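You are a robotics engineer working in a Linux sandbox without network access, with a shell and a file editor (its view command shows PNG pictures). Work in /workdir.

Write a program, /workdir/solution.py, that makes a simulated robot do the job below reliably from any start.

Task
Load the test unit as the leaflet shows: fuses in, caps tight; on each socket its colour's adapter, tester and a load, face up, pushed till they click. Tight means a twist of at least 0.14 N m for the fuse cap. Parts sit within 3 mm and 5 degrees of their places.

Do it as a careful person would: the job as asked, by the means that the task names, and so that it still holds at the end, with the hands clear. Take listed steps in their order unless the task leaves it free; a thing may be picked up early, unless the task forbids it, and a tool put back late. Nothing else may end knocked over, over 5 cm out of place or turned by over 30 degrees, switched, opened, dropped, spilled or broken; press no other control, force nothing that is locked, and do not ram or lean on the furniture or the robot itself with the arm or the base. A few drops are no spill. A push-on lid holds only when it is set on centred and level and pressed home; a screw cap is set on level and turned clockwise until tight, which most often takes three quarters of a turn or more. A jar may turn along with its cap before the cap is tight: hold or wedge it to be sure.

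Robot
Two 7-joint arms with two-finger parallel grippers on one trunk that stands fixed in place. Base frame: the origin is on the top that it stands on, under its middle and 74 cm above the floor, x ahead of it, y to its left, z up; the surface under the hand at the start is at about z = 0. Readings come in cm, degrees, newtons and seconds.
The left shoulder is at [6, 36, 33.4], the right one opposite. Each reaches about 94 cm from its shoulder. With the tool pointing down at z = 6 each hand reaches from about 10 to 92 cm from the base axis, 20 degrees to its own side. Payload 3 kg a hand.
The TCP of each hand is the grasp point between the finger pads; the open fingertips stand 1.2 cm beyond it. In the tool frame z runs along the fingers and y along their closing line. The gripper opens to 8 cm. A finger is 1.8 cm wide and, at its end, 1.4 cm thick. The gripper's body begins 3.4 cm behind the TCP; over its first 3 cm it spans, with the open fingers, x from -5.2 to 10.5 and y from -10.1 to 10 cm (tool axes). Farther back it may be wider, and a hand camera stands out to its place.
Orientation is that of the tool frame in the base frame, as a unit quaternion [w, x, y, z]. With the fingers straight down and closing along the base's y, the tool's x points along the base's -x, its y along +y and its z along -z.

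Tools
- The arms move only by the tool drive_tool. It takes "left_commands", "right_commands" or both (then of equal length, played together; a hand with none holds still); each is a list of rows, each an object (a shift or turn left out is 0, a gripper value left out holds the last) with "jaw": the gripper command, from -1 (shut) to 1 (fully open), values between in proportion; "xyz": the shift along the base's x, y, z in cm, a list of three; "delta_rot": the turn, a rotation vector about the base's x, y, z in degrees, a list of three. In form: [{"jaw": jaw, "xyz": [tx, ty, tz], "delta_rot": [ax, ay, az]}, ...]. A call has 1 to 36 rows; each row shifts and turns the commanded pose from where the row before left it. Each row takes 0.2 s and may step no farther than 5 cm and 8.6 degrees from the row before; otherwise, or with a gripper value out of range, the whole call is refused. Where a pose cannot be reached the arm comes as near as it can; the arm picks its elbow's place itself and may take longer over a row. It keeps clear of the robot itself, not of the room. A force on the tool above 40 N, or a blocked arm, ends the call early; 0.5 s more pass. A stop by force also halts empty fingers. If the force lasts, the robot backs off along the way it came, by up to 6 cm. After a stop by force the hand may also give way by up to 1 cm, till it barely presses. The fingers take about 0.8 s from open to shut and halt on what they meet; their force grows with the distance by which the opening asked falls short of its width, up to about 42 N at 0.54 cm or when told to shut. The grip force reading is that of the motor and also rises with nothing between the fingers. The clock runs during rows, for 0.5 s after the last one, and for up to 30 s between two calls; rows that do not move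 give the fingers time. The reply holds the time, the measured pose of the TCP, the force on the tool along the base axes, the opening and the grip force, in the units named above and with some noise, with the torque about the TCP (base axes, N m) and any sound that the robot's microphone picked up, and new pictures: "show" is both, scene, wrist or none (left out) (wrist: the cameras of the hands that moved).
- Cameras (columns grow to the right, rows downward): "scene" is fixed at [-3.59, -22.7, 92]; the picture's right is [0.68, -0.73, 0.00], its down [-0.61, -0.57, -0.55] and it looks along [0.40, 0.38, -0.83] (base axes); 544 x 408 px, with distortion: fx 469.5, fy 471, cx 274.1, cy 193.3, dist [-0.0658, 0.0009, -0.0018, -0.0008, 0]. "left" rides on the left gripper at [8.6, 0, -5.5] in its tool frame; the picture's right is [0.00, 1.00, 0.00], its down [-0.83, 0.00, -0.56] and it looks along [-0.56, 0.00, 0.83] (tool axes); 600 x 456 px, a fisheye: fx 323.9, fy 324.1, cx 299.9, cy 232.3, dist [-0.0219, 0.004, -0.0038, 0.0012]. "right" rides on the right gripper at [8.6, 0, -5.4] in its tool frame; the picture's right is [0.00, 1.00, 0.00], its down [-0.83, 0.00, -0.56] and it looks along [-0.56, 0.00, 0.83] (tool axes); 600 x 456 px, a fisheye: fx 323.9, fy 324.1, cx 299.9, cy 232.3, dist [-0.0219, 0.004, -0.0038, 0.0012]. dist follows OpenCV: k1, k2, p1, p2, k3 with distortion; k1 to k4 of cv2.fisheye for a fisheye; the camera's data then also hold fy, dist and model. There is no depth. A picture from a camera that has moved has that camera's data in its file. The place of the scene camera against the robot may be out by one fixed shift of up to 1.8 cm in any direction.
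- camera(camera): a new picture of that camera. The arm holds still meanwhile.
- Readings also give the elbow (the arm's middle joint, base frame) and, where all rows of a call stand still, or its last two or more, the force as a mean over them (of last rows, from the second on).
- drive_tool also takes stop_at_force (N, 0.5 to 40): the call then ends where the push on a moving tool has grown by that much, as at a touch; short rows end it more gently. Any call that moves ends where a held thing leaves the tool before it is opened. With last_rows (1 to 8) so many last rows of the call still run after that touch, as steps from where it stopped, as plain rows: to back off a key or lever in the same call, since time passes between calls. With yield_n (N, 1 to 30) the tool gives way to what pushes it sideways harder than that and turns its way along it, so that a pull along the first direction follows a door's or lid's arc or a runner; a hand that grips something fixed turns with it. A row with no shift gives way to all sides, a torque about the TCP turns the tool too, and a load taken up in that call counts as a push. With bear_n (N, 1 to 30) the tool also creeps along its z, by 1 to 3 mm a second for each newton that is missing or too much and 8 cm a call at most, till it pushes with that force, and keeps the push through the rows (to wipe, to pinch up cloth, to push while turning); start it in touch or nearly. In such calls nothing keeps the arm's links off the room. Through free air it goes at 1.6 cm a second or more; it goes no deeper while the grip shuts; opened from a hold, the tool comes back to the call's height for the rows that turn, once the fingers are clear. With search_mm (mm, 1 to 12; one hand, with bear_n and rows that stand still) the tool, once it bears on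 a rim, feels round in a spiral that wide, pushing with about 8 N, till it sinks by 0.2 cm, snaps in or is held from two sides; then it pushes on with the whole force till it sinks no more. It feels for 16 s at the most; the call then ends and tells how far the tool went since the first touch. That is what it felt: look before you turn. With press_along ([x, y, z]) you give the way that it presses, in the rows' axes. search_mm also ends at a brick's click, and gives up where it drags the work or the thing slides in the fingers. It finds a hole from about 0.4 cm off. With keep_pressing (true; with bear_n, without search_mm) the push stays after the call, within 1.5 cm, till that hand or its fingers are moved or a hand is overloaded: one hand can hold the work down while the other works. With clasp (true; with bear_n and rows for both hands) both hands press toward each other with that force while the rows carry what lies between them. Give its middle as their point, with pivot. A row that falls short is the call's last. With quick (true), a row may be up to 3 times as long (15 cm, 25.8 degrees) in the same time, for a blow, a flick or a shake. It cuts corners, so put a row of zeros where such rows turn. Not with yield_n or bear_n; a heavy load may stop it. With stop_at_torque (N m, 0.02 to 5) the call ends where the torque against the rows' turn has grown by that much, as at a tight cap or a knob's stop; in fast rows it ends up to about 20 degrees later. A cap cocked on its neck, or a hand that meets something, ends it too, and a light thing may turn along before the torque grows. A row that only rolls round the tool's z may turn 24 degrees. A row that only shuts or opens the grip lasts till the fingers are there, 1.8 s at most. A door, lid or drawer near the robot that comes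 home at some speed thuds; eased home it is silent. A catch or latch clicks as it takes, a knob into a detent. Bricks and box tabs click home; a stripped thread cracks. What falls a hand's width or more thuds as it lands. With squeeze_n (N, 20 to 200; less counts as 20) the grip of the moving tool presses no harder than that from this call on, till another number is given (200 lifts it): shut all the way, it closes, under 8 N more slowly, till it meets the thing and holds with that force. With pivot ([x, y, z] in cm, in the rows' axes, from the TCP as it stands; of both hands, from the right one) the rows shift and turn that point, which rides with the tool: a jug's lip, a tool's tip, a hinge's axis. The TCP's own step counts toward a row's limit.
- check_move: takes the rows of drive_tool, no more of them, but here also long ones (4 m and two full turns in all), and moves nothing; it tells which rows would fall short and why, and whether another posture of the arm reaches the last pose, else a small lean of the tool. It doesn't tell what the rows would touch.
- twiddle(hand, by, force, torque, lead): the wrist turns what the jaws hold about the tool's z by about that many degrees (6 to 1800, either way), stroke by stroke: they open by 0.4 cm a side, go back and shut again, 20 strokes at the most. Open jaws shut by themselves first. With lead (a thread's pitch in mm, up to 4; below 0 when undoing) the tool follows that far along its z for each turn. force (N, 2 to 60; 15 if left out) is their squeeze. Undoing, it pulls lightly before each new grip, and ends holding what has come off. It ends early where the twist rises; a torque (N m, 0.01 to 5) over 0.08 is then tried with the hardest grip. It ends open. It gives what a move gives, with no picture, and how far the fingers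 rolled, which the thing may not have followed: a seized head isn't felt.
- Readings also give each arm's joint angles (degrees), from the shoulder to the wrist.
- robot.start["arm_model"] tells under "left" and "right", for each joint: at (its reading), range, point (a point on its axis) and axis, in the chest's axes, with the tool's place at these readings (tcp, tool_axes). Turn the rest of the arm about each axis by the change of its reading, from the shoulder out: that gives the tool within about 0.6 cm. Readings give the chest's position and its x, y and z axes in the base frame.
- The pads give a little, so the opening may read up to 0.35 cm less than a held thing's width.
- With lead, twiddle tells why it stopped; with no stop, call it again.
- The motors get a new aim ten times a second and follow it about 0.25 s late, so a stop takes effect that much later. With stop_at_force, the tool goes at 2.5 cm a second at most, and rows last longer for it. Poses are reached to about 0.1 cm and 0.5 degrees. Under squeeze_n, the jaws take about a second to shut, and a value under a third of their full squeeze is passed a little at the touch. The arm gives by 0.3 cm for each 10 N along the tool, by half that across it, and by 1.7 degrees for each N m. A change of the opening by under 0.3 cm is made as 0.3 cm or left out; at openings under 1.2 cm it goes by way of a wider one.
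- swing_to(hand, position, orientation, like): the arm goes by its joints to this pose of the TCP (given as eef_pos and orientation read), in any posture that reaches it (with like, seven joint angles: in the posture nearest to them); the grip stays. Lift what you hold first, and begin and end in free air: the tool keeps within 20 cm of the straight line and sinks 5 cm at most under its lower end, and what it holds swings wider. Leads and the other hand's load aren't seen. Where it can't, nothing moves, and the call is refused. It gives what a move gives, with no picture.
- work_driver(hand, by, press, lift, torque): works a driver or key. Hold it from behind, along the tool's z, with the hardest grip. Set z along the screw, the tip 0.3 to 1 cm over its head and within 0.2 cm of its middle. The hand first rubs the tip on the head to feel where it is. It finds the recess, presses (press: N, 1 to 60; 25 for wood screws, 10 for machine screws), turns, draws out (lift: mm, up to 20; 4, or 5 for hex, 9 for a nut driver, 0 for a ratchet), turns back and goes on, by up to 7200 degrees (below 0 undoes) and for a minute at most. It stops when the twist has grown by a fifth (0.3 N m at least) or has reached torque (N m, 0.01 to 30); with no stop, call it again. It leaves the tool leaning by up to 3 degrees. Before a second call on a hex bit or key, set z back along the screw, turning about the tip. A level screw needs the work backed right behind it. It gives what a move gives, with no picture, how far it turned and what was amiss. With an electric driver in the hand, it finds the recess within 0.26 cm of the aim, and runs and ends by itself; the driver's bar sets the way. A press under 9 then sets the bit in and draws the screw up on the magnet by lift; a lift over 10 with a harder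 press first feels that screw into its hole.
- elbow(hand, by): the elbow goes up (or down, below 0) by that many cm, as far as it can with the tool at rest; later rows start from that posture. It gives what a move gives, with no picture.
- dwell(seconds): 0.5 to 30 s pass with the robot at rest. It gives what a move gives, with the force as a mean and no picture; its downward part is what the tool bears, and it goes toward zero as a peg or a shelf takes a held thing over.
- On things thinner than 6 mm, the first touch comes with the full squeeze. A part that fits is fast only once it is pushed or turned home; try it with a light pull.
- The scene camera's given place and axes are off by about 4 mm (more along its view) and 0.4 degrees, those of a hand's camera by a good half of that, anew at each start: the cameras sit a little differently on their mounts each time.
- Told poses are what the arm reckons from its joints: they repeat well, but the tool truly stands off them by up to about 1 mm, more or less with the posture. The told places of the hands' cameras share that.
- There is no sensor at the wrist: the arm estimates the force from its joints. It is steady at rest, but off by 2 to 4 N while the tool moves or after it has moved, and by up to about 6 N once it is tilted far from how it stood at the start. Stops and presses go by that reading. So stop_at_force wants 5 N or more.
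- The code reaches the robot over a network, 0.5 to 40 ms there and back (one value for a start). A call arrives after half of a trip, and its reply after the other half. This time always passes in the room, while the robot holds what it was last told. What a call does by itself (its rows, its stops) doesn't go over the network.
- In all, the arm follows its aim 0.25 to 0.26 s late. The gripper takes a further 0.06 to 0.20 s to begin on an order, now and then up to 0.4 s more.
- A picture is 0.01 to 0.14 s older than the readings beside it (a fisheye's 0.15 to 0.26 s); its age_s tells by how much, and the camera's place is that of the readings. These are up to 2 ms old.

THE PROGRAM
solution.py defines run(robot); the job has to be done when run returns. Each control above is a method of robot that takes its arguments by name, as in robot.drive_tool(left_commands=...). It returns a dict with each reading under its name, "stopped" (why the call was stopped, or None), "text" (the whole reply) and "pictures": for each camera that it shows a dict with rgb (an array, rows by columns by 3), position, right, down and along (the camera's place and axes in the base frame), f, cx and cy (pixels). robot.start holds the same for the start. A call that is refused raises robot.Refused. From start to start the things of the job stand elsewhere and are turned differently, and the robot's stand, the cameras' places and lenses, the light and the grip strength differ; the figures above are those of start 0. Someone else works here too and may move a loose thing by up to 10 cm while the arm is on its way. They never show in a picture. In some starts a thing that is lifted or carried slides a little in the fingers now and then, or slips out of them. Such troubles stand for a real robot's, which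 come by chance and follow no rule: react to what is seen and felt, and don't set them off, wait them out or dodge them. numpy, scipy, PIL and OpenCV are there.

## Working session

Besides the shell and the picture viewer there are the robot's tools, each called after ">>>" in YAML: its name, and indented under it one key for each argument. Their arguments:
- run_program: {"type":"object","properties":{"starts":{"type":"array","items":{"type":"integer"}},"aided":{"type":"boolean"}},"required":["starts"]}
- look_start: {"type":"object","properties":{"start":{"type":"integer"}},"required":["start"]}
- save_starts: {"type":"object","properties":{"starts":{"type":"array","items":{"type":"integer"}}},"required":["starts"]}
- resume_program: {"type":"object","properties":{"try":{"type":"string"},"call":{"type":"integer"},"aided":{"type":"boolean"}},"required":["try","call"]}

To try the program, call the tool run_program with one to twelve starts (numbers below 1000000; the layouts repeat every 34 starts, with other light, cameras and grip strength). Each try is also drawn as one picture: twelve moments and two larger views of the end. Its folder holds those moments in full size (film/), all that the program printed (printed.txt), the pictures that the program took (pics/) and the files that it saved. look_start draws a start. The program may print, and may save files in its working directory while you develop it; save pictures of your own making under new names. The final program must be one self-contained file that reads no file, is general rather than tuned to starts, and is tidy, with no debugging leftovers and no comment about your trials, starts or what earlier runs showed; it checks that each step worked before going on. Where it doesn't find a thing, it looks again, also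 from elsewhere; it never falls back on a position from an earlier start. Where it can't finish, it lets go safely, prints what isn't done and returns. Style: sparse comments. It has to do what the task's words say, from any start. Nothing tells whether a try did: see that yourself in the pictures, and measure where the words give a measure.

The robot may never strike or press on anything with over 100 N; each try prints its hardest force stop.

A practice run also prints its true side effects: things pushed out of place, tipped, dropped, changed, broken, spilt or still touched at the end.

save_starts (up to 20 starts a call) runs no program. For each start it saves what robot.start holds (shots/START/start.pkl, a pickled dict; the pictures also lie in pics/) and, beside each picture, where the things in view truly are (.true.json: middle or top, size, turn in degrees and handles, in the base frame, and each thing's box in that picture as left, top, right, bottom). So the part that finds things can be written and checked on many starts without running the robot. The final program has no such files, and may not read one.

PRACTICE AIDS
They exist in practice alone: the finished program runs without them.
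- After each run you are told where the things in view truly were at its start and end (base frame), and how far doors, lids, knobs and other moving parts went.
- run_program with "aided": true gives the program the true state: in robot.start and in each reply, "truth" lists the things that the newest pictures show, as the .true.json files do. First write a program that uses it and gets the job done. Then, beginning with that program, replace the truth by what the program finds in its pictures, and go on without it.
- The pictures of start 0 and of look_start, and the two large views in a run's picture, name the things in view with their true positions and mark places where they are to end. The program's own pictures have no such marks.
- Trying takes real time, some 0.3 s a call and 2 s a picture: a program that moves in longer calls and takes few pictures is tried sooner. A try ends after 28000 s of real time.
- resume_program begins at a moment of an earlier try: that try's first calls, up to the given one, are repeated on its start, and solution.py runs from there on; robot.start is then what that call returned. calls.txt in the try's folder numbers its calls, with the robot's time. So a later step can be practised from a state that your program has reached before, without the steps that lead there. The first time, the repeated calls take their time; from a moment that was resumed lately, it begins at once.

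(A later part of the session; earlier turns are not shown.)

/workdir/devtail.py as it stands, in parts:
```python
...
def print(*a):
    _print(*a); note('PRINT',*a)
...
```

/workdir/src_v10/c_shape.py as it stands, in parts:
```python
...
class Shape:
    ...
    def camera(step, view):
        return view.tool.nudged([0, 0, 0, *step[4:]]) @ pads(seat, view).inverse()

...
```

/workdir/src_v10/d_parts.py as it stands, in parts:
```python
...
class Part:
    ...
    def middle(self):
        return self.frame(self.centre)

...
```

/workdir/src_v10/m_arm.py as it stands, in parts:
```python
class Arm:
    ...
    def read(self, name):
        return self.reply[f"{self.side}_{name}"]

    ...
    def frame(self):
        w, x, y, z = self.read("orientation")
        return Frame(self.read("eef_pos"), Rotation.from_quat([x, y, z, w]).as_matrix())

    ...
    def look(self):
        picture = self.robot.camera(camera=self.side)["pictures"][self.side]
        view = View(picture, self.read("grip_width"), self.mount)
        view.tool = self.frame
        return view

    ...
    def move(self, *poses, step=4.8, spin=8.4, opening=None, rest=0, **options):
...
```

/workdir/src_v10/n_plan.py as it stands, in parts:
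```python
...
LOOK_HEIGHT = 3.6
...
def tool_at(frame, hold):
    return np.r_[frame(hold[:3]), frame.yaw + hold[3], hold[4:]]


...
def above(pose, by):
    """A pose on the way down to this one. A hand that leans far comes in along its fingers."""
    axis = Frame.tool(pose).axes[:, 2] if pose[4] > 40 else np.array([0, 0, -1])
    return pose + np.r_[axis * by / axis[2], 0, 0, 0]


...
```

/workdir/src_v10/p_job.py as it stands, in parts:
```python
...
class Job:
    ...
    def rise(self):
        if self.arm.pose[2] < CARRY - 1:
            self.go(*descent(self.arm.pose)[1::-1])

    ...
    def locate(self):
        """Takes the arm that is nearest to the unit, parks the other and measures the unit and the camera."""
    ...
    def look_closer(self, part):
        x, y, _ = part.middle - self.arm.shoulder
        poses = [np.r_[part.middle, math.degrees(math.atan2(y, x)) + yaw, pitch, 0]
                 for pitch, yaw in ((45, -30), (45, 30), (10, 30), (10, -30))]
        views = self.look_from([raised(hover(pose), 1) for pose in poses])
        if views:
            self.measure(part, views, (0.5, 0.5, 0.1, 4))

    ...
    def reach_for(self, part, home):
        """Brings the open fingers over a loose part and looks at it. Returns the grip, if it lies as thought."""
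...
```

```bash
cd /workdir; cat src/p_job.py
```

```text
# Camera places in the unit's frame, with the hand's yaw and pitch.
SURVEY = [(-5, -30, 32, 30, 20), (-22, -28, 32, 15, 24), (-22, -9, 32, 0, 24), (-5, -14, 27, 65, 12),
          (-5, -6, 32, 0, 20), (-5, 14, 27, -65, 12), (-22, 9, 32, 0, 24), (-22, 28, 32, -15, 24),
          (-5, 30, 32, -30, 20)]
NEAR_SURVEY = [(-26, y, 27, -y, 48) for y in (28, 14, 0, -14, -28)]
LOW_SURVEY = [(x, y, 24, 0, 15) for x in (-18, -3) for y in (-34, -17, 0, 17, 34)]
SURVEY_SHIFTS = ((0, 0, 0), (2, 5, 1), (-3, -5, 1))
RESTS_ON = {"cap": "fuse", "tester": "adapter", "load": "tester"}
SAG = {"adapter": 0.07, "tester": 0.14, "load": 0.2}
STROKE = (-3.3, 0, -0.1), (-0.7, 0, 0.4)
CAP_TRAVEL = 0.47
TRIES = 5
# Where a plug feels for its port, sideways and up from where the port was seen.
PROBES = [(0, 0)] + [(radius * math.sin(math.radians(angle)), radius * math.cos(math.radians(angle)))
                     for radius, first in ((0.14, 0), (0.25, 30), (0.29, 0)) for angle in range(first, 360, 60)]


class Job:
    def __init__(self, robot):
        self.robot, self.arms = robot, [Arm(robot, side) for side in ("left", "right")]
        self.arm = self.room = self.plan = self.held = self.hold = self.source = self.as_taken = None
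        self.surveys, self.stale, self.gripping, self.doubted, self.done = 0, False, False, [], set()
        self.fallen, self.target = set(), np.zeros(6)

    def check_grip(self):
        if self.held and ("left the tool" in (self.arm.reply["stopped"] or "") or self.arm.read("grip_width") < 0.5):
            lost, self.held, self.stale = self.held, None, True
            self.fallen.add(lost.kind)
            note("LOST", lost, self.room.unit.local(self.arm.frame.origin))  #DBG
            raise Failed(f"the {lost} slipped out")

    def check(self, stopped):
        """Whether a touch that was asked for ended the move. Any other stop is a failure."""
        self.check_grip()
        if stopped and "asked" not in stopped:
            raise Failed(f"the arm stopped: {stopped[:60]}")
        return bool(stopped)

    def go(self, *poses, **options):
        return self.check(self.arm.move(*poses, **options))

    def travel(self, goal, **options):
        """Goes over all that stands on the table to a pose, and tells whether the arm got there."""
        points = hand_points(8.0 if options.get("opening") == 8 else 5.0)[::2]
        if self.held:
            points = np.vstack([points, Frame.tool(self.hold).local(self.held.points)])
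        self.check(self.arm.unwind())
        for _ in range(3):
            way = self.plan.route(goal, points) if self.plan else self.arm.arc(self.arm.pose, goal)
            stopped = self.arm.move(*way, **options)
            self.check(None if stopped == "out of reach" else stopped)
            self.check(self.arm.unwind())
            if not stopped:
                return True
        return False

    def get_above(self, pose, **options):
        """Goes to where the hand comes down from, and tells whether it can go on to the pose."""
        self.target = pose
        if self.travel(hover(pose), **options) and self.arm.can_follow(descent(pose)[1:]):
            return True
        note("unreachable", pose)  #DBG
        self.plan.avoid.append(pose)
        return False

    def come_down(self, pose, force):
        stopped = self.arm.move(pose, stop_at_force=force, rest=1)
        self.check_grip()
        if stopped and np.linalg.norm(self.arm.frame.origin - pose[:3]) > 0.3:
            self.stale |= stopped != "out of reach"
            raise Failed("something is in the hand's way")

    def rise(self):
        if self.arm.pose[2] < CARRY - 1:
            self.go(*descent(self.arm.pose)[1::-1])

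    def shut(self, squeeze):
        self.gripping = True
        self.check(self.arm.send([{"jaw": -1}], squeeze_n=squeeze))
        return self.arm.read("grip_width")

    def let_go(self, by=1.0):
        self.held, self.gripping = None, False
        self.check(self.arm.send([{"jaw": min(8, self.arm.read("grip_width") + by) / 4 - 1}]))

    def glimpse_unit(self):
        views = [View(picture) for picture in self.robot.start["pictures"].values()]
        for bearing in (40, 15, -10, 60):
            score, unit = max((find_unit([view]) for view in views), key=lambda found: found[0])
            note("unit", score, unit and unit.origin)  #DBG
            if score > 0.35:
                return unit
            for arm in self.arms:
                arm.stand_by(bearing, 20)
            views = [View(self.robot.camera(camera="scene")["pictures"]["scene"])] + [arm.look() for arm in self.arms]
        raise Failed("the test unit was not found")

    def locate(self):
        """Takes the arm that is nearest to the unit, parks the other and measures the unit and the camera."""
        unit, support = self.glimpse_unit(), 0
        self.arm, idle = sorted(self.arms, key=lambda arm: np.linalg.norm(arm.shoulder - unit.origin))
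        idle.stand_by(35)
        self.arm.stand_by()
        while support < 0.5 - 0.03 * self.surveys:
            if self.surveys > len(SURVEY_SHIFTS):
                raise Failed("the test unit could not be measured")
            views = self.look_round(unit, SURVEY)
            unit = find_unit(views)[1] or unit
            found, mount, support = calibrate(views, unit)
            note("cal", found.origin, found.yaw, support)  #DBG
        for view in views:
            view.camera = view.told @ mount
        self.arm.mount, self.room = mount, Room(found, self.arms)
        self.plan = Planner(self.arm, self.room)
        self.take_stock(views)

    def look_from(self, poses):
        return [self.arm.look() for pose in poses
                if self.arm.reaches(pose) and (not self.room or self.room.is_clear(pose))
                and self.travel(pose, opening=8, rest=1)]

    def look_round(self, unit, places):
        poses, shift = [], SURVEY_SHIFTS[self.surveys % len(SURVEY_SHIFTS)]
        self.surveys += 1
        for *place, yaw, pitch in places:
            angles = unit.yaw + yaw, pitch, 0
            poses.append(np.r_[unit(np.add(place, shift)) - Frame.tool((0, 0, 0, *angles))(CAMERA_IN_TOOL), angles])
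        views = self.look_from(poses)
        if len(views) < 3 and places is SURVEY:
            raise Failed("the table could not be looked over")
        return views

    def take_stock(self, views=()):
        """Finds the parts that are not fitted yet; where some are missing or unsure, it looks from more places."""
        room = self.room
        for places in ([] if views else SURVEY, NEAR_SURVEY, LOW_SURVEY):
            views = [*views, *self.look_round(room.unit, places)]
            wanted = collections.Counter(
                (kind, COLOURS[channel] if kind in ("adapter", "tester") else None)
                for kind in KINDS for channel in range(4) if (kind, channel) not in room.fitted)
            corners = room.unit.origin[:2] + ((-46, -48), (22, 48))
            found = [part for kind, colour in wanted for roll in (ROLLS[kind] if kind in self.fallen else (0,))
                     for part in find_parts(views, kind, colour, roll, *corners)]
            for part in found:  # far off, many a strip looks like a lying fuse
                part.score -= 0.003 * np.linalg.norm(part.middle - room.unit.origin) * (part.roll and not part.nose)
            room.loose = []
            for part in sorted(found, key=self.belief, reverse=True):
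                if part.score > 0.52 and wanted[part.kind, part.colour] and room.has_place_for(part):
                    wanted[part.kind, part.colour] -= 1
                    room.loose.append(part.settled(room.unit.yaw))
                    if part.nose and part.kind in self.fallen:
                        part.roll = likelier_roll(views, part)
            room.map_clutter(views)
            self.stale = False
            note("stock", len(room.loose), dict(+wanted), [f"{p} {p.roll} {p.score:.2f}" for p in room.loose if p.roll] or "", [f"{p} {p.score:.2f} {room.unit.local(p.middle).round()[:2]}" for p in sorted(room.loose, key=self.belief)[:1]])  #DBG
            if not wanted.total() and all(self.belief(part) > 0.58 for part in room.loose):
                return
        self.fallen |= {kind for kind, _ in +wanted}

    def doubts(self, part):
        """How often a part that was thought to lie here could not be seen or reached."""
        return sum(np.linalg.norm(part.middle - place) < 0.7 for place in self.doubted)

    def belief(self, part):
        return part.score - 0.1 * self.doubts(part)

    def doubt(self, part, why):
        self.doubted.append(part.middle)
        self.stale = True
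        raise Failed(why)

    def look_closer(self, part):
        x, y, _ = part.middle - self.arm.shoulder
        poses = [np.r_[part.middle, math.degrees(math.atan2(y, x)) + yaw, pitch, 0]
                 for pitch, yaw in ((45, -30), (45, 30), (10, 30), (10, -30))]
        views = self.look_from([raised(hover(pose), 1) for pose in poses])
        if views:
            self.measure(part, views, (0.5, 0.5, 0.1, 4))

    def measure(self, part, views, spread):
        """Corrects the place of a loose part, and tells whether it was seen there."""
        starts = [(0, 0, 0)] + [(-0.6, 0, 0), (0.6, 0, 0), (0, -0.5, 0), (0, 0.5, 0)] * bool(part.nose)
        fits = [fit_flat(part.shape, views, part.frame @ Frame(start), spread, (12, 7, 4, 3, 2)) for start in starts]
        frame, support = max(fits, key=lambda found: found[1] + 0.15 * (found is fits[0]))
        note("low", len(views), support, part.frame.local(frame.origin), frame.yaw - part.frame.yaw)  #DBG
        if support > 0.42:
            part.frame = Frame(frame.origin, part.frame.axes) if part.upright else frame
        return support > 0.42

    def reach_for(self, part, home):
        """Brings the open fingers over a loose part and looks at it. Returns the grip, if it lies as thought."""
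        grip = self.plan.grip(part, home, 45)
        if not grip:
            self.doubt(part, f"no room to take the {part}")
        pose, roll = tool_at(part.frame, grip.hold), part.roll
        note("pick", part, self.room.unit.local(part.middle)[:2], grip.cost, grip.hold, grip.opening, grip.direct, roll)  #DBG
        if not self.get_above(pose, opening=grip.opening):
            return None
        self.come_down(above(pose, LOOK_HEIGHT), 12)
        views = [self.arm.look()]
        seen = self.measure(part, views, (0.3, 0.3, 0.07, 3))
        if not seen and not self.doubts(part):
            self.doubt(part, f"the {part} is not where it was")
        if part.nose: note("face", shows_face(views, part, 0))  #DBG
        if part.nose and part.kind in self.fallen and not roll % 180:
            part.roll = likelier_roll(views, part)
        if part.nose and not seen and part.score < 0.7:  # it may lean on something, so it is first laid flat
            grip = grip._replace(direct=False)
        return grip if part.roll == roll else self.rise()

    def pick(self, part, home):
        """Takes a loose part, and tells whether it can be fitted as it is held."""
        if not self.plan.grip(part, home, 10):
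            self.look_closer(part)
            x, y, _ = self.room.unit.local(part.middle)
            if part.kind == "fuse" and part.upright and x > -0.5 and abs(y) < 11 and not self.plan.grip(part, home, 18):
                self.rake(x, y)
        for _ in range(10):
            grip = self.reach_for(part, home)
            if grip:
                break
        else:
            self.doubt(part, f"the {part} is out of reach")
        pose = tool_at(part.frame, grip.hold)
        self.arm.move(above(pose, LOOK_HEIGHT - 0.3))
        self.come_down(pose, 9)
        ready = self.take(part, grip.hold, grip.opening) and grip.direct and not part.roll
        self.room.loose.remove(part)
        self.as_taken = self.arm.look() if part.nose and ready and home else None
        self.rise()
        if part.roll and grip.direct:
            self.roll_over()
        return ready

    def roll_over(self):
        """Reckons the held part as rolled; the hand leans over for that on its way to put it down."""
        part, (*place, yaw, pitch, _) = self.held, self.hold
        by, lean = swing(yaw, pitch), 80 if part.nose else 90  # a plug drops the rest of the way
        part.roll, pitch = wrap(part.roll + by), pitch - lean * np.sign(pitch)
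        x, y, z = turn("x", lean * np.sign(by)) @ place
        self.hold = np.array([x, y, max(z, part.size[0][2] + 0.15 + hand_depth(8.0, pitch, 0)), yaw, pitch, 0])

    def rake(self, x, y):
        """Draws a fuse out from between two sockets by its top, with a finger in the gap on each side of one."""
        middle = min(CHANNEL_Y, key=lambda middle: abs(middle - y))
        top, out = (tool_at(self.room.unit, (min(x, 0.7) - by, middle, 5.0, 0, 0, 0)) for by in (0, 3))
        if self.get_above(top, opening=6.1):
            self.come_down(raised(top, 2), 9)
            self.come_down(raised(top, 0.3), 7)
            self.feel(raised(top, -0.2), 5)
            self.go(raised(out, self.arm.pose[2] - top[2]), step=0.4, bear_n=6)
        self.stale = True
        self.fallen.add("fuse")
        raise Failed("the fuse had to be drawn out from between the sockets")

    def take(self, part, hold, opening):
        """Shuts the fingers on a part, and tells whether they hold it square across."""
        frame = Frame.flat(*part.frame.origin, self.arm.pose[3]) if part.upright else part.frame
        x, y, z = frame.local(self.arm.frame.origin)
        x -= 0.12 * (part.kind == "fuse" and part.upright)  # it looks nearer than it is
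        yaw = 0 if part.upright else 90 * round(hold[3] / 90)
        width, least = self.shut(200 if part.nose else 30), 2 * part.size[1][1 if part.nose else 0]
        note("shut", width, x, z)  #DBG
        if not least - 0.35 < width < opening - 0.2:
            self.stale = True
            self.fallen.add(part.kind)
            self.let_go(opening - width)
            raise Failed(f"the {part} was missed")
        self.held, self.hold = part, np.array([x, y if abs(yaw) == 90 else part.centre[1], z, yaw, hold[4], 0])
        self.source = self.arm.pose, frame, part.roll
        return width < least + 0.25

    def put_down(self, home):
        """Stands the held part on a free place, from where it can be taken for its home, or else where it was."""
        part, opening = self.held, round(min(8, self.arm.read("grip_width") + 1.2), 1)
        for _ in range(4):
            spot = self.plan.spot(part, self.hold, opening, home)
            pose = spot and tool_at(spot, self.hold)
            if spot and self.get_above(pose, rest=1):
                break
        else:
            pose, spot, part.roll = self.source
            note("put back")  #DBG
            if not self.get_above(pose, rest=1):
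                raise Failed(f"no free place for the {part}")
            self.plan.avoid.append(pose)
        note("put", part, self.room.unit.local(spot.origin)[:2], spot.yaw)  #DBG
< truncated lines 288-304 >
...zip(view.slopes(), self.as_taken.slopes()))
        shift = np.subtract(np.unravel_index(match.argmax(), match.shape), 30)
        slid = np.hypot(*shift) > 3.2 and match[29:32, 29:32].max() < 0.95 * match.max()
        note("hand", shift, match[29:32, 29:32].max() / match.max(), "SLID" * int(slid))  #DBG
        self.held.slides += slid
        return slid

    def sight(self, kind, channel, mark, pitch, near, aside=0):
        """Looks down at a point of a channel. Returns the view and the part's home as the near channels show it."""
        unit, height = self.room.unit, 12.5 if KINDS[kind].nose else 16
        x, _, z = Frame.tool((0, 0, height, 0, pitch, 0))(CAMERA_IN_TOOL)
        x = min(5.5, mark - x - (z - 5) * math.tan(math.radians(27 - pitch)))
        if not self.travel(tool_at(unit, (x, CHANNEL_Y[channel] + aside, height, 0, pitch, 0)), rest=1):
            raise Failed("the channel is out of reach")
        view, marks = self.arm.look(), unit_shape(other for other in range(4) if abs(other - channel) <= near)
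        seen, support = fit_flat(marks, [view], unit, (0.15, 0.15, 0.1, 0.3), (8, 4, 3, 2))
        shift = unit.inverse() @ self.plan.home(kind, channel)
        note("sight", support, (unit @ shift).local((seen @ shift).origin), seen.yaw - unit.yaw)  #DBG
        return view, (seen if support > 0.4 else unit) @ shift

    def aim(self, part, channel):
        """Looks at the held part's home from close by. Returns the view and where the part has to go in."""
        below = self.room.fitted.get((RESTS_ON.get(part.kind), channel)) if part.nose else None
        mark = self.room.unit.local(below.middle)[0] if below else 2 if part.nose else 4.2
        view, part.frame = self.sight(part.kind, channel, mark, self.hold[4], 1)
        if below:
            port = Frame((below.size[0][0], 0, 0))
            expected = part.frame @ port.inverse()
            seen, support = fit_flat(below.shape, [view], expected, (0.15, 0.1, 0.04, 1), (8, 4, 3, 2))
            note("below", support, part.frame.local((seen @ port).origin), seen.yaw - part.frame.yaw)  #DBG
            if support > 0.4:
                return view, seen @ port
        return view, part.frame

    def approach(self, pose):
        self.go(raised(pose, self.arm.pose[2] - pose[2]), raised(pose, 2.5))
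        self.come_down(pose, 10)

    def lower_in(self, part, home):
        """Stands the held fuse in its holder or the cap on it, and tells whether it went in."""
        depth, end, rim = (2.3, 0.55, 1.2) if part.kind == "fuse" else (1.8, -0.15, 0.45)
        goal = tool_at(home, self.hold)
        self.approach(raised(goal, depth + 0.6))
        self.go(raised(goal, depth + 0.3), rest=1)
        self.feel(raised(goal, end), 7)
        note("at", part, home.local(self.arm.frame.origin) - self.hold[:3])  #DBG
        if self.arm.frame.origin[2] > goal[2] + rim:
            self.bear(6, (0, 0, -1), search_mm=4)
            note("search", home.local(self.arm.frame.origin) - self.hold[:3], self.arm.reply.get("heard"))  #DBG
        if self.arm.frame.origin[2] > goal[2] + rim:  # a cap that the thread has taken resists a light pull
            self.feel(raised(goal, depth + 0.6), 12)
            note("pull", home.local(self.arm.frame.origin) - self.hold[:3])  #DBG
        return self.arm.frame.origin[2] < goal[2] + depth - 0.6

    def plug_in(self, part, home):
        """Feels for the port, and tells whether the tip of the held plug went in."""
        mouth = home @ Frame((-part.nose, 0, -0.03 if part.kind == "load" else 0.06))

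        def at(*place):
            return tool_at(mouth @ Frame(place), self.hold)

        self.approach(at(-0.6, 0, 0))
        if self.has_slid():
            return False
        self.arm.clicked = False
        for probe in PROBES:
            self.go(at(-0.3, *probe), rest=1)
            self.feel(at(0.8, *probe), 9)
            note("probe", part, probe, mouth.local(self.arm.frame.origin) - self.hold[:3], self.arm.reply.get("heard"))  #DBG
            if mouth.local(self.arm.frame.origin)[0] - self.hold[0] > 0.28:
                return True
        self.go(at(-0.6, 0, 0))
        return False

    def push_home(self, part):
        """Pushes a plug until it clicks, and tells whether it is in far enough to stay there.

        One that is held askew jams, so it is also tried higher and lower.
        """
        for lift in (0, 0.3, -0.3, 0.6, 0):
            self.bear(25, part.frame.axes[:, 0])
            note("at", part, part.frame.local(self.arm.frame.origin) - self.hold[:3], self.arm.reply.get("heard"))  #DBG
            part.clicked |= self.arm.clicked
            short = self.hold[0] - part.frame.local(self.arm.frame.origin)[0]
            self.line_up(part, short + 0.3, 0 if part.clicked else lift)
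            if part.clicked:
                return True
        return part.nose - short > 0.55

    def line_up(self, part, back, lift):
        """Eases the push and brings the held plug into line, for plugs have play and stay as they are left."""
        self.go(tool_at(part.frame @ Frame((-back, 0, SAG[part.kind] + lift)), self.hold), rest=1)

    def straighten(self, load, home):
        """Lets a light grip slide along a load, forward and a little upward. That takes the droop out of its row."""
        start, end = (tool_at(home @ Frame(place), load.hold * (0, 1, 1, 1, 1, 1)) for place in STROKE)
        self.go(start, rest=1)
        self.shut(20)
        self.go(end, step=0.4, stop_at_force=33)
        note("stroke", load, home.local(self.arm.frame.origin) - load.hold[:3] * (0, 1, 1), self.arm.read("wrist_force"))  #DBG
        self.let_go()

    def feel(self, pose, force):
        """Goes slowly toward a pose until the force is met."""
        self.arm.move(pose, step=0.2, stop_at_force=force)
        self.check_grip()

    def bear(self, force, way, **options):
        self.arm.send([{}] * (1 if options else 8), bear_n=force, press_along=np.array(way).tolist(), **options)
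        self.check_grip()

    def bring(self, part, channel):
        """Sets a part in. One that is not held as it has to be is put down and taken anew."""
        home = self.plan.home(part.kind, channel)
        for in_the_way in (self.plan.blockers, self.plan.crowding):
            for other in in_the_way(part, home):
                note("away", other)  #DBG
                self.pick(other, None)
                self.put_down(None)
        for _ in range(6):
            if self.pick(part, home):
                view, port = self.aim(part, channel)
                if not self.has_slid(view) and (self.plug_in if part.nose else self.lower_in)(part, port):
                    self.room.fitted[part.kind, channel], self.held = part, None
                    if part.nose:
                        part.hold = self.hold
                    if not part.nose or self.push_home(part):
                        return self.let_go()
                    self.line_up(part, part.nose + 1.1, 0)
                    self.held = self.room.fitted.pop((part.kind, channel))
                self.plan.avoid.append(self.target)
                self.rise()
            self.put_down(home)
        raise Failed(f"the {part} does not go in")

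    def screw(self, home):
        """Turns the cap clockwise, stroke by stroke, until it holds against several strokes running."""
        middle, twists = tool_at(home, (0, 0, 2.25, 0, 0, 0)), collections.deque([0] * 4, 4)
        self.go(middle)
        for stroke in range(40):
            self.go(middle + (0, 0, 0, 38, 0, 0), spin=20)
            self.shut(40)
            end = middle - (0, 0, 0, 34 - 10 * (stroke % 3), 0, 0)  # the twist varies over the knurls
            self.check(self.arm.send(self.arm.rows([end], spin=13) + [{"delta_rot": [0, 0, -by]} for by in (3, 2, 1)]))
            twist = self.arm.read("moment")[2]
            self.let_go()
            twists.append(twist - self.arm.read("moment")[2])
            trace.append("%.2f" % twists[-1])  #DBG
            if np.mean(twists) > 0.17:
                note("screw", " ".join(trace)); trace.clear()  #DBG
                return self.go(middle, spin=20)
        note("screw", " ".join(trace)); trace.clear()  #DBG
        raise Failed("the cap does not get tight")

    def inspect(self, part, channel, slack=0.0):
        """Whether a part that was set in is seen to be all the way home. If it is gone, it counts as loose again."""
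        self.rise()
        mark = self.room.unit.local(self.plan.home(part.kind, channel)(part.centre))[0]
        sight = functools.partial(self.sight, part.kind, channel, mark, np.clip(self.arm.pose[4], 0, 25))
        view, home = sight(0 if part.nose else 1)
        if part.kind == "fuse":
            end, panel = (view.sample(view.rgb, view.pixel(home(np.insert(circle(radius), 2, z, 1)))).mean()
                          for radius, z in ((0.25, 3.8), (1.8, 1.65)))
            there = seated = end > 1.3 * panel
            note("seen", end, panel)  #DBG
        elif part.kind == "cap":
            home = home @ Frame((0, 0, -CAP_TRAVEL))
            part.frame, support = fit_flat(part.shape, [view], home, (0.03, 0.05, 0.4, 1), (10, 6, 4, 3, 2))
            there, seated = support > 0.35, home.local(part.frame.origin)[2] < 0.17
            note("seen", support, home.local(part.frame.origin))  #DBG
        else:
            off, support = fit_plug(part.shape, dict([(view, home), sight(0, -15 * np.sign(CHANNEL_Y[channel]))]))
            part.frame, droop = home @ off, -off(part.centre)[2]
            there, part.clicked = support > 0.35, part.clicked and off.origin[0] > -0.48
            seated = (part.clicked or off.origin[0] > -0.3) and abs(droop) < 0.22 + slack
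            note("seen", part, support, off.origin[0], PORT_Z - droop, "" if seated else "OFF")  #DBG
        if not there:
            del self.room.fitted[part.kind, channel]
            self.stale = True
            raise Failed(f"the {part} is not in its place")
        return seated

    def take_again(self, part, frame):
        """Brings the open fingers down round a part that is set in, and returns their opening."""
        pose, opening = tool_at(frame, part.hold), 2 * part.size[1][1] + 1.2
        pose[4] -= math.degrees(math.asin(frame.axes[2, 0]))
        if not self.get_above(pose, opening=opening):
            raise Failed(f"the {part} is out of reach")
        self.come_down(above(pose, LOOK_HEIGHT), 12)
        self.come_down(pose, 9)
        return opening

    def mend(self, plug, home):
        """Pushes a plug again that is not home. A load that only droops is just straightened."""
        opening = self.take_again(plug, plug.frame)
        if plug.kind != "load" or not plug.clicked:
            self.take(plug, plug.hold, opening)
            self.held, plug.frame, self.arm.clicked = None, home, False
            self.push_home(plug)
            self.let_go()
        if plug.kind == "load":
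            self.straighten(plug, home)

    def secure(self, part, channel, in_hand):
        """Screws a cap tight, and makes sure that a part is home."""
        home = part.frame if in_hand else self.plan.home(part.kind, channel)
        if part.kind == "cap":
            if not in_hand:
                self.inspect(part, channel)
                self.take_again(part, home)
            self.screw(home)
        if part.kind == "load" and in_hand and part.clicked:
            self.straighten(part, home)
        if self.inspect(part, channel) and (part.clicked or not part.nose):
            return
        if part.nose:
            self.mend(part, home)
        if not self.inspect(part, channel, 0.06):
            raise Failed(f"the {part} is not all the way home")

    def choose(self, kind, channels):
        """The part and the channel that are easiest to do next."""
        pairs = [(len(self.plan.blockers(part, self.plan.home(kind, channel))), channel, part)
                 for channel in channels for part in self.room.loose
                 if part.kind == kind and part.colour in (None, COLOURS[channel])]
        if not pairs:
            self.stale = True
            raise Failed(f"no {kind} was found")
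        pairs.sort(key=lambda pair: pair[:2])
        for limit in (5, 15, 45):
            best = None
            for blockers, channel, part in pairs:
                grip = self.plan.grip(part, self.plan.home(kind, channel), limit - 3 * blockers)
                if grip:
                    best, limit = (part, channel), grip.cost + 3 * blockers - 0.5
            if best:
                return best
        return pairs[0][2], pairs[0][1]

    def fit_all(self, kind):
        fitted = self.room.fitted
        tries = {channel: 0 for channel in range(4) if kind not in RESTS_ON or (RESTS_ON[kind], channel) in self.done}
        while tries:
            channels = [channel for channel in tries if (kind, channel) in fitted]
            channels = channels or [channel for channel in tries if tries[channel] == min(tries.values())]
            channel = channels[0]
            try:
                self.recover()
                new = (kind, channel) not in fitted
                if new:
                    part, channel = self.choose(kind, channels)
                    self.bring(part, channel)
                self.secure(fitted[kind, channel], channel, new)
                self.done.add((kind, channel))
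                del tries[channel]
            except (Failed, self.robot.Refused) as why:
                print(f"{COLOURS[channel]} channel, {kind}: {why}")
                self.plan.avoid.append(self.target)
                tries[channel] += 1
                if tries[channel] == TRIES:
                    del tries[channel]

    def recover(self):
        """Gets the hand up and empty, and the list of loose parts up to date."""
        if self.gripping and not self.held:
            self.let_go()
        self.rise()
        if self.held:
            self.put_down(None)
        if self.stale:
            self.take_stock()

    def finish(self):
        """Leaves the hand empty and clear of the work."""
        for _ in range(3 if self.room else 0):
            try:
                self.stale = False
                self.recover()
                if self.travel(tool_at(self.room.unit, (-5, 0, 30, 0, 0, 0))):
                    return
            except (Failed, self.robot.Refused) as why:
                print("Clearing the hand:", why)


def run(robot):
    job = Job(robot)
    try:
        job.locate()
        for kind in KINDS:
            job.fit_all(kind)
    except (Failed, robot.Refused) as why:
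        print("Stopped:", why)
    job.finish()
    left = [f"{kind} of the {COLOURS[channel]} channel" for kind in KINDS for channel in range(4)
            if (kind, channel) not in job.done]
    print("Not done: " + ", ".join(left) if left else "The test unit is loaded.")
```

```bash
cd /workdir; ls runs/062_start144 | head; cat runs/062_start144/printed.txt; grep -n -i "stop" runs/062_start144/calls.txt | head -30; wc -l runs/062_start144/calls.txt; sed -n 285,306p src/p_job.py; cat src/m_arm.py
```

```text
calls.txt
film
film.png
pics
printed.txt
solution.py
blue channel, cap: something is in the hand's way
blue channel, cap: something is in the hand's way
blue channel, cap: something is in the hand's way
blue channel, cap: something is in the hand's way
blue channel, cap: something is in the hand's way
Not done: cap of the blue channel
921 runs/062_start144/calls.txt
                raise Failed(f"no free place for the {part}")
            self.plan.avoid.append(pose)
        note("put", part, self.room.unit.local(spot.origin)[:2], spot.yaw)  #DBG
        self.go(above(pose, LOOK_HEIGHT), raised(pose, 1.2))
        self.go(raised(pose, -0.1), step=0.2, stop_at_force=6)
        self.let_go(1.2)
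        part.frame = spot
        self.room.loose.append(part)
        self.rise()

    def has_slid(self, view=None):
        """Whether the front of the held plug lies elsewhere in the hand's picture than when it was taken."""
        if not self.as_taken or self.held.slides >= 3:
            return False
        view, (low, high) = view or self.arm.look(), self.held.size
        front = Frame.tool(self.hold).local(grid((low[0] / 2, 0), (low[1], high[1]), high[2:]).reshape(-1, 3))
        mask = cv2.fillConvexPoly(np.zeros_like(view.free), cv2.convexHull(np.int32(view.pixel(view.tool(front)))), 1)
        mask = (cv2.dilate(mask, np.ones((7, 1))) & (view.free == 2))[..., None]
        match = sum(cv2.matchTemplate(now, (before * mask)[30:-30, 30:-30], cv2.TM_CCORR)
                    for now, before in zip(view.slopes(), self.as_taken.slopes()))
        shift = np.subtract(np.unravel_index(match.argmax(), match.shape), 30)
        slid = np.hypot(*shift) > 3.2 and match[29:32, 29:32].max() < 0.95 * match.max()
class Arm:
    """One arm. Rows are steps from the commanded pose, so that pose is kept here as `aim`."""

    def __init__(self, robot, side):
        self.robot, self.side, self.reply = robot, side, robot.start
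        model = robot.start["arm_model"][side]
        self.shoulder = np.add(model["point"][0], robot.start["chest position"])
        low, high = model["range"][6]
        self.sense = np.sign(model["axis"][0][2])
        self.mid_roll, self.half_roll = -self.sense * (low + high) / 2, (high - low) / 2
        self.aim, self.mount, self.clicked = self.frame, Frame(), False

    def read(self, name):
        return self.reply[f"{self.side}_{name}"]

    @property
    def frame(self):
        w, x, y, z = self.read("orientation")
        return Frame(self.read("eef_pos"), Rotation.from_quat([x, y, z, w]).as_matrix())

    @property
    def pose(self):
        return np.r_[self.aim.origin, Rotation.from_matrix(self.aim.axes @ DOWN).as_euler("ZYX", degrees=True)]

    def look(self):
        picture = self.robot.camera(camera=self.side)["pictures"][self.side]
        view = View(picture, self.read("grip_width"), self.mount)
        view.tool = self.frame
        return view

    def polar(self, pose):
        """The pose with the wrist's radius and bearing from the shoulder for x and y, and the wrist's roll for yaw."""
        x, y, _ = Frame.tool(pose)((0, 0, -WRIST)) - self.shoulder
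        bearing = math.degrees(math.atan2(y, x))
        return math.hypot(x, y), bearing, pose[2], wrap(pose[3] - bearing - self.mid_roll) + self.mid_roll, *pose[4:]

    def reaches(self, pose):
        """A quick estimate, from how far the forearm's end is from the shoulder and from the other arm."""
        tool = Frame.tool(pose)
        span = tool((0, 0, -WRIST)) - self.shoulder
        along, roll = span @ tool.axes[:, 2], pose[3] - math.degrees(math.atan2(span[1], span[0]))
        distance = math.hypot(along, math.sqrt(max(0, span @ span - along ** 2)) - 8.8)
        apart = math.hypot(span[0], span[1] + 2 * self.shoulder[1])
        return 21.3 < distance < 70 and apart > 21 and abs(wrap(roll - self.mid_roll)) < self.half_roll - 10

    def foot_gap(self, pose):
        """How much farther the camera and the fingers are from the arm's own foot than they have to be."""
        points = Frame.tool(pose)([CAMERA_IN_TOOL, (0, 4.3, 0), (0, -4.3, 0)])
        least = np.r_[11.3, 11.9 - 1.6 * (3.2 - points[1:, 2]).clip(0)]
        foot = self.shoulder[:2] + (0.4, -0.7 * np.sign(self.shoulder[1]))
        return (np.linalg.norm(points[:, :2] - foot, axis=1) - least).min()

    def arc(self, start, goal):
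        """Poses that take the wrist round the shoulder, which keeps it out of the arm's dead zone."""
        poses = []
        for radius, bearing, z, roll, *lean in np.linspace(self.polar(start), self.polar(goal), 25)[1:]:
            wrist = Frame.tool((*self.shoulder + radius * turn("z", bearing)[:, 0], bearing + roll, *lean))
            poses.append(np.array([*wrist((0, 0, WRIST))[:2], z, bearing + roll, *lean]))
        return poses

    def rows(self, poses, step=4.8, spin=8.4):
        """Evenly filled rows along the polyline through the poses."""
        frames = [self.aim] + [Frame.tool(pose) for pose in poses]
        places = np.array([f.origin for f in frames])
        turns = Rotation.from_matrix([f.axes for f in frames])
        cost = np.maximum(np.linalg.norm(np.diff(places, axis=0), axis=1) / step,
                          np.degrees((turns[1:] * turns[:-1].inv()).magnitude()) / spin)
        clock = np.r_[0, np.cumsum(np.where(cost > 1.2, np.ceil(cost), cost + 1e-6))]
        ticks = np.linspace(0, clock[-1], int(np.ceil(clock[-1] - 1e-3)) + 1 + (clock[-1] <= 1e-3))
        places = np.transpose([np.interp(ticks, clock, c) for c in places.T])
        turns = Slerp(clock, turns)(ticks)
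        steps = zip(np.diff(places, axis=0), (turns[1:] * turns[:-1].inv()).as_rotvec(degrees=True))
        return [{"xyz": shift.tolist(), "delta_rot": angles.tolist()} for shift, angles in steps]

    def can_follow(self, poses):
        rows = self.rows(poses, 15, 25)
        reply = self.robot.check_move(**{f"{self.side}_commands": rows[:36]})
        return "every row is in reach" in reply["text"]

    def send(self, rows, **options):
        """Plays the rows and returns why they ended early, or None."""
        for first in range(0, len(rows), 36):
            start, chunk = self.aim, rows[first:first + 36]
            self.reply = self.robot.drive_tool(**{f"{self.side}_commands": chunk}, **options)
            self.clicked |= "snap" in str(self.reply.get("heard"))
            for row in chunk:
                spin = Rotation.from_rotvec(row.get("delta_rot", (0, 0, 0)), degrees=True).as_matrix()
                self.aim = Frame(self.aim.origin + row.get("xyz", 0), spin @ self.aim.axes)
            stopped = self.reply["stopped"] or ("out of reach" if "out of reach" in self.reply["text"] else None)
            if stopped and "stop_at_force" in options and "now the measured" not in stopped:
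                way = unit_vector(self.aim.origin - start.origin)
                self.aim = Frame(start.origin + way * ((self.frame.origin - start.origin) @ way), start.axes)
            elif stopped or "bear_n" in options:
                self.aim = self.frame
            if stopped:
                return stopped
        return None

    def move(self, *poses, step=4.8, spin=8.4, opening=None, rest=0, **options):
        if spin > 8.4 and np.linalg.norm(self.aim.axes[:, 2] - Frame.tool(poses[-1]).axes[:, 2]) > 1e-4:
            spin = 8.4  # only a pure roll may be faster
        rows = self.rows(poses, step, spin) + [{}] * rest
        if opening is not None:
            rows[0]["jaw"] = opening / 4 - 1
        stopped = self.send(rows, **options)
        if rest and not stopped:  # at rest in free air, the reading shows how far the aim has drifted
            drift = self.aim.inverse() @ self.frame
            self.aim = self.aim.nudged(0.7 * np.r_[drift.origin, Rotation.from_matrix(drift.axes).as_rotvec(True)])
        return stopped

    def unwind(self):
        """Rows let the joints twist against each other; this brings them back to the plain posture."""
        joints = self.read("joint angles")
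        if abs(joints[2]) < 28:
            return None
        _, bearing, _, roll, pitch, _ = self.polar(self.pose)
        x, y, z, w = Rotation.from_matrix(self.aim.axes).as_quat().tolist()
        wrist = (0, joints[5], -self.sense * roll) if abs(pitch) < 30 else joints[4:]
        like = np.array([self.sense * bearing, joints[1], 0, joints[3], *wrist])
        try:
            self.reply = self.robot.swing_to(hand=self.side, position=self.aim.origin.tolist(),
                                             orientation=[w, x, y, z], like=like.tolist())
        except self.robot.Refused:
            return None
        if self.reply["stopped"]:
            self.aim = self.frame
        return self.reply["stopped"]

    def stand_by(self, bearing=None, pitch=0):
        """Draws the hand up and in; with a bearing, it then swings that far out to its own side."""
        radius, now, *_ = self.polar(self.pose)
        way = [np.r_[self.shoulder[:2] + min(radius, 42) * turn("z", now)[:2, 0], 35, 0, 0, 0]]
        if bearing is not None:
            place = self.shoulder[:2] + 36 * turn("z", bearing * np.sign(self.shoulder[1]))[:2, 0]
            way += self.arc(way[0], np.r_[place, 38, 0, pitch, 0])
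        self.move(*way, rest=1)
```

```bash
cd /workdir; sed -n 1,5p runs/062_start144/calls.txt | cut -c1-300; grep -n "stop_at_force" runs/062_start144/calls.txt | cut -c1-260 | sed -n 20,60p; ls runs/062_start144/pics | wc -l; cat src/e_room.py; cat t98.py
```

```text
1 6.8 s drive_tool
2 7.7 s drive_tool
3 11.2 s drive_tool
4 12.4 s swing_to
5 12.4 s camera
346
def height_map(views, xs, ys):
    """How high things stand on the table: at a thing's own height, its edges fall together in all views."""
    def sights(z):
        points = np.float32(grid(xs, ys, [z])[:, :, 0])
        for view in views:
            pixels, near = view.pixel(points), 1100 / ((points - view.camera.origin) ** 2).sum(-1)
            yield pixels, np.float32(cv2.erode(np.uint8(view.sees(pixels)), np.ones((3, 3))) * np.minimum(1, near ** 2))

    levels, layers = np.arange(0, 13, 0.6), []
    best = [np.zeros(view.free.shape, np.float32) for view in views]
    for z in levels:
        seen, total, alone = list(sights(z)), 0, 0
        for view, (pixels, weight) in zip(views, seen):
            image = np.log(cv2.GaussianBlur(view.sample(view.rgb, pixels), (0, 0), 0.7) + 25)
            slope = np.dstack([cv2.Sobel(image, -1, 1, 0), cv2.Sobel(image, -1, 0, 1)])
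            slope *= (weight / np.sqrt((slope ** 2).sum(2) + 1))[..., None]
            total, alone = total + slope, alone + (slope ** 2).sum(2)
        pairs = sum(weight for _, weight in seen) ** 2 - sum(weight ** 2 for _, weight in seen)
        layers.append(cv2.GaussianBlur(((total ** 2).sum(2) - alone) / (pairs + 0.3), (0, 0), 1))
        for image, (pixels, weight) in zip(best, seen):
            some = (weight > 0) & (layers[-1] > 0.1)
            np.maximum.at(image, tuple(np.int32(pixels[some] + 0.5).T[::-1]), layers[-1][some])
    best, height = [cv2.dilate(image, np.ones((3, 3))) for image in best], np.zeros(layers[0].shape)
    for z, layer in zip(levels, layers):
        seen = list(sights(z))
        rival = sum(weight * View.sample(image, pixels) for image, (pixels, weight) in zip(best, seen))
        height[layer > np.maximum(0.35, 0.9 * rival / (sum(weight for _, weight in seen) + 1e-3))] = z
    return height


@functools.cache
def hand_points(opening):
    finger = skin((-0.9, 0, -3.4), (0.9, 1.4, 1.2), 0.4)
    finger[:, 1] += opening / 2 + 0.58 * (-0.6 - finger[:, 2]).clip(0)
    body = [skin(low, high, 0.8 if high[2] > -5 else 1.7) for low, high in hand_boxes(opening)[4:]]
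    wrist = [np.insert(circle(4.8), 2, z, 1) for z in np.arange(-26, -10, 2)]
    return np.vstack([finger, finger * (1, -1, 1), *body, *wrist])


def risk(gaps):
    return np.sum(12 * np.exp(-gaps.clip(0) / 0.12) + 2 * np.exp(-gaps / 0.5) + 0.3 * np.exp(-gaps / 2))


class Room:
    """What the hand has to keep clear of: the parts, and a distance field of all that stays where it is."""
    CELL = np.array([0.35, 0.35, 0.7])

    def __init__(self, unit, arms):
        self.unit, self.loose, self.fitted = unit, [], {}
        self.low = unit.origin + (-48, -54, 0)
        self.xs, self.ys, self.zs = map(np.arange, self.low, unit.origin + (26, 54, 37), self.CELL)
        self.table = grid(self.xs, self.ys, [0]).reshape(-1, 3)
        slope = unit @ Frame((6.5, 0, 0), turn("y", 31))
        boxes = [(unit, (0, -13.95, 0), (2, 13.95, 5.35)), (unit, (2, -15.5, 0), (8.4, 15.5, 5.85)),  # the unit
                 (unit, (9, -22.3, 0), (30, 22.3, 5.8)), (slope, (0, -21.7, 6.5), (30, 21.7, 37)),  # its leaflet
                 (slope, (0.9, -90, 0), (30, -38.7, 37)), (slope, (0.5, 43.7, 0), (30, 90, 37)),  # the stands beside it
                 (Frame(), (-6.5, -6.5, 0), (6.5, 6.5, 4), 6.5), (Frame(), (-4, -4, 0), (4, 4, 90), 4)]  # the post
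        boxes += [(Frame.flat(*arm.shoulder[:2]), (-7.3, -7.3, 0), (7.3, 7.3, 40), 7.3) for arm in arms]
        self.fixed = np.array([np.float32(np.min([box_distance(self.table + (0, 0, z), *box) for box in boxes], 0))
                               for z in self.zs]).T.reshape(len(self.xs), len(self.ys), -1)
        self.field, self.bare, self.tall = self.fixed.copy(), None, 0

    @property
    def parts(self):
        return self.loose + list(self.fitted.values())

    def map_clutter(self, views):
        """Maps what stands on the table besides the known things, and how far the table is bare."""
        height = height_map(views, self.xs, self.ys)
        bare = plan_view(views, "bare", self.table.reshape(*height.shape, 3)) > 0.6
        known = self.fixed[:, :, 3] < 2.5
        for part in self.parts:
            known |= part.distance(self.table + (0, 0, part.middle[2])).reshape(bare.shape) < 1.2
        self.bare = ndimage.distance_transform_edt(ndimage.binary_closing(bare | known, iterations=2), self.CELL[0])
        height[bare | known | (height < 1)] = 0
        for top, gap, least in ((8, 0, 150), (3.3, 2, 75)):  # small, tall patches that lie apart are mismatches
            patches = ndimage.label(ndimage.maximum_filter(height, gap + 1) > top)[0] * (height > top)
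            height[(patches > 0) & (np.bincount(patches.ravel())[patches] < least)] = 0
        height = ndimage.rank_filter(height, -5, 3)
        before, self.tall = self.tall, height * (height > 4)
        height = np.maximum(height, before * ~(bare | known))  # one look round may miss a thin, tall thing
        self.field[:] = self.fixed
        for top in np.unique(height)[1:]:
            beside = ndimage.distance_transform_edt(height < top, self.CELL[0]) - 0.5 - ramp(top, 3.3, 5)
            for level, z in enumerate(self.zs):
                distance = np.hypot(beside.clip(0), z - top - 0.2) if z > top + 0.2 else beside
                self.field[:, :, level] = np.minimum(self.field[:, :, level], distance)

    def has_place_for(self, part):
        """Whether a part that seems to be there would stand free of the unit and the other parts."""
        middle = part.middle[None]
        gap = ndimage.map_coordinates(self.fixed, self.cells(middle), order=1, mode="nearest")[0]
        gaps = [other.distance(middle * (1, 1, 0) + (0, 0, other.middle[2]))[0] for other in self.parts]
        x, y, _ = self.unit.local(part.middle)
        at_sockets = part.kind == "fuse" and abs(x) < 1.7 and abs(y) < 15
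        return (gap > 0 or at_sockets) and min(gaps, default=1) > 0.3

    def cells(self, points):
        return ((points - self.low) / self.CELL).T

    def clearance(self, points):
        return ndimage.map_coordinates(self.field, self.cells(points), order=1, mode="nearest")

    def is_clear(self, pose):
        return self.clearance(Frame.tool(pose)(hand_points(8.0))).min() > 1

    def gaps(self, points, parts):
        """The least distance of the points to the things that stay, and to each part that is near."""
        gaps, points = [self.clearance(points).min() - 0.1], points[points[:, 2] < 11]
        for part in parts if len(points) else ():
            near = abs(points - part.middle).max(1) < 6
            if near.any():
                gaps.append(part.distance(points[near]).min())
        return np.array(gaps)


from rp import *
def rep(run):
    side='left' if len(nums(run,'left'))>20 else 'right'
    R=Replay.__new__(Replay); R.run,R.side=run,side
    st=pickle.load(open('shots/121/start.pkl','rb'))
    w,x,yy,z=st[side+'_orientation']; tool=Frame(st[side+'_eef_pos'],Rotation.from_quat([x,yy,z,w]).as_matrix())
    R.cam=tool.inverse()@View(st['pictures'][side]).told; R.mount=Frame(); R.N=nums(run,side); R.st=st
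    return R
if __name__=='__main__':
  for s,lo,hi in ((144,300,460),(141,470,900)):
    R=rep('062_start%d'%s)
    L=[l.split() for l in open(f'runs/062_start{s}/calls.txt')]; C=dict(zip(R.N[1:],[int(l[0]) for l in L if l[-1]=='camera']))
    P={n:R.pose(n) for n in R.N if lo<n<hi}
    print(s,'; '.join('%d/%d %s'%(n,C[n],p.round(1).tolist() if p[2]<9 else 'S' if p[2]>16 else p.round().astype(int).tolist()[:5]) for n,p in P.items()))
```

```bash
cd /workdir; cat mk.py; python3 mk.py dev >/dev/null 2>&1; tail -15 solution.py; grep -n "^def note" -A8 solution.py
```

```text
import sys,glob
src=''.join(open(f).read() for f in sorted(glob.glob('/workdir/src/*.py')))
if sys.argv[1]=='final': out=''.join(l for l in src.splitlines(True) if '#DBG' not in l).rstrip()+'\n'
else: out=src+open('/workdir/devtail.py').read()+'\n'+open('/workdir/'+sys.argv[1]).read()
open('/workdir/solution.py','w').write(out); compile(out,'solution.py','exec'); print(len(out.split('\n')),'lines')
                print("Clearing the hand:", why)


def run(robot):
    job = Job(robot)
    try:
        job.locate()
        for kind in KINDS:
            job.fit_all(kind)
    except (Failed, robot.Refused) as why:
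        print("Stopped:", why)
    job.finish()
    left = [f"{kind} of the {COLOURS[channel]} channel" for kind in KINDS for channel in range(4)
            if (kind, channel) not in job.done]
    print("Not done: " + ", ".join(left) if left else "The test unit is loaded.")
```

```bash
cd /workdir; cat devtail.py; ls -t *.py | head -20; cat > x144.py <<'EOF'


def run(robot):
    job = Job(robot)
    job.locate()
    room, plan, arm = job.room, job.plan, job.arm
    cap = min((p for p in room.loose if p.kind == "cap"), key=lambda p: np.linalg.norm(p.middle[:2] - (17, 39)))
    print([(str(p), p.middle.round(1).tolist()) for p in room.loose if np.linalg.norm(p.middle - cap.middle) < 22])
    home = plan.home("cap", 3)
    job.look_closer(cap)
    grip = job.reach_for(cap, home)
    pose = tool_at(cap.frame, grip.hold)
    print("pose", pose.round(2), grip.cost, grip.opening, "force", arm.read("wrist_force"), arm.read("joint angles"))
    arm.move(above(pose, LOOK_HEIGHT - 0.3))
    print("pre", arm.frame.origin - pose[:3], arm.read("wrist_force"), arm.reply["stopped"])
    st = arm.move(pose, stop_at_force=9, rest=1)
    print("stop", st, (arm.frame.origin - pose[:3]).round(2), arm.read("wrist_force"), arm.read("moment"))
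    print(arm.reply["text"][:900])
    robot.camera(camera="scene")
    arm.look()
    if st:
        st = arm.move(pose, stop_at_force=9, rest=1)
        print("stop2", st, (arm.frame.origin - pose[:3]).round(2), arm.read("wrist_force"), arm.read("moment"))
        arm.look()
    job.rise()
EOF
python3 mk.py x144.py
```

```text
import pickle as _pk, time as _tm
np.set_printoptions(precision=2, suppress=True, linewidth=220)
class Recorder:
    def __init__(s, robot):
        s.r = robot; s.start = robot.start; s.Refused = robot.Refused; s.f = open('rec.pkl', 'wb'); s.n = 0; s.last = robot.start; s.t0 = _tm.time()
        s.put('start', {}, robot.start)
    def put(s, name, k, reply):
        d = dict(reply)
        if d.get('pictures'):
            d['pictures'] = {c: dict(p, rgb=cv2.imencode('.png', p['rgb'], [cv2.IMWRITE_PNG_COMPRESSION, 1])[1]) for c, p in d['pictures'].items()}
        _pk.dump((name, k, d), s.f); s.f.flush()
    def __getattr__(s, name):
        def call(**k):
            s.n += 1
            try: reply = getattr(s.r, name)(**k)
            except s.r.Refused as e:
                s.put(name, k, {'refused': str(e)}); note('REFUSED', name, e); raise
            s.put(name, k, reply)
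            if 'time' in reply: s.last = reply
            odd = [l[:220] for l in reply.get('text', '').split('\n') if 'out of reach' in l or (l.startswith('stopped') and 'asked' not in l) or (l.startswith('heard') and 'snap' not in l)]
            if odd and name != 'check_move': note('ODD', odd)
            return reply
        return call

trace=[]; REC=[None]; LOG=open('log.txt','w') if __name__!='built' else None
def _f(a):
    if isinstance(a,(float,np.floating)): return '%.2f'%a
    if isinstance(a,(list,tuple)) and any(isinstance(x,str) for x in a): return ' / '.join(map(str,a))
    if isinstance(a,(np.ndarray,list,tuple)): return '['+' '.join(('%.2f'%x).rstrip('0').rstrip('.') for x in np.ravel(a))+']'
    return str(a)
def note(*a):
    r=REC[0]; LOG.write('%d %.0f '%(r.n,r.last.get('time',0))+' '.join(map(_f,a))+'\n'); LOG.flush()
_print=print
def print(*a):
    _print(*a); note('PRINT',*a)
_run=run
def run(robot):
    REC[0]=Recorder(robot); t0=_tm.process_time()
    try: main(REC[0])
    except Exception as e:
        import traceback; print('CRASH',repr(e),' < '.join('%s:%d'%(f.name,f.lineno) for f in traceback.extract_tb(e.__traceback__)[::-1]))
    finally: print('end t=%s cpu=%.0f calls=%d'%(REC[0].last.get('time'),_tm.process_time()-t0,REC[0].n))
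t100.py
t99.py
t98.py
final_v10.py
solution.py
built.py
t97.py
t96.py
t95.py
t94.py
final_v9.py
lib13.py
e13.py
t93.py
t92.py
t91.py
t90.py
t89.py
t88.py
t87.py
1740 lines
```

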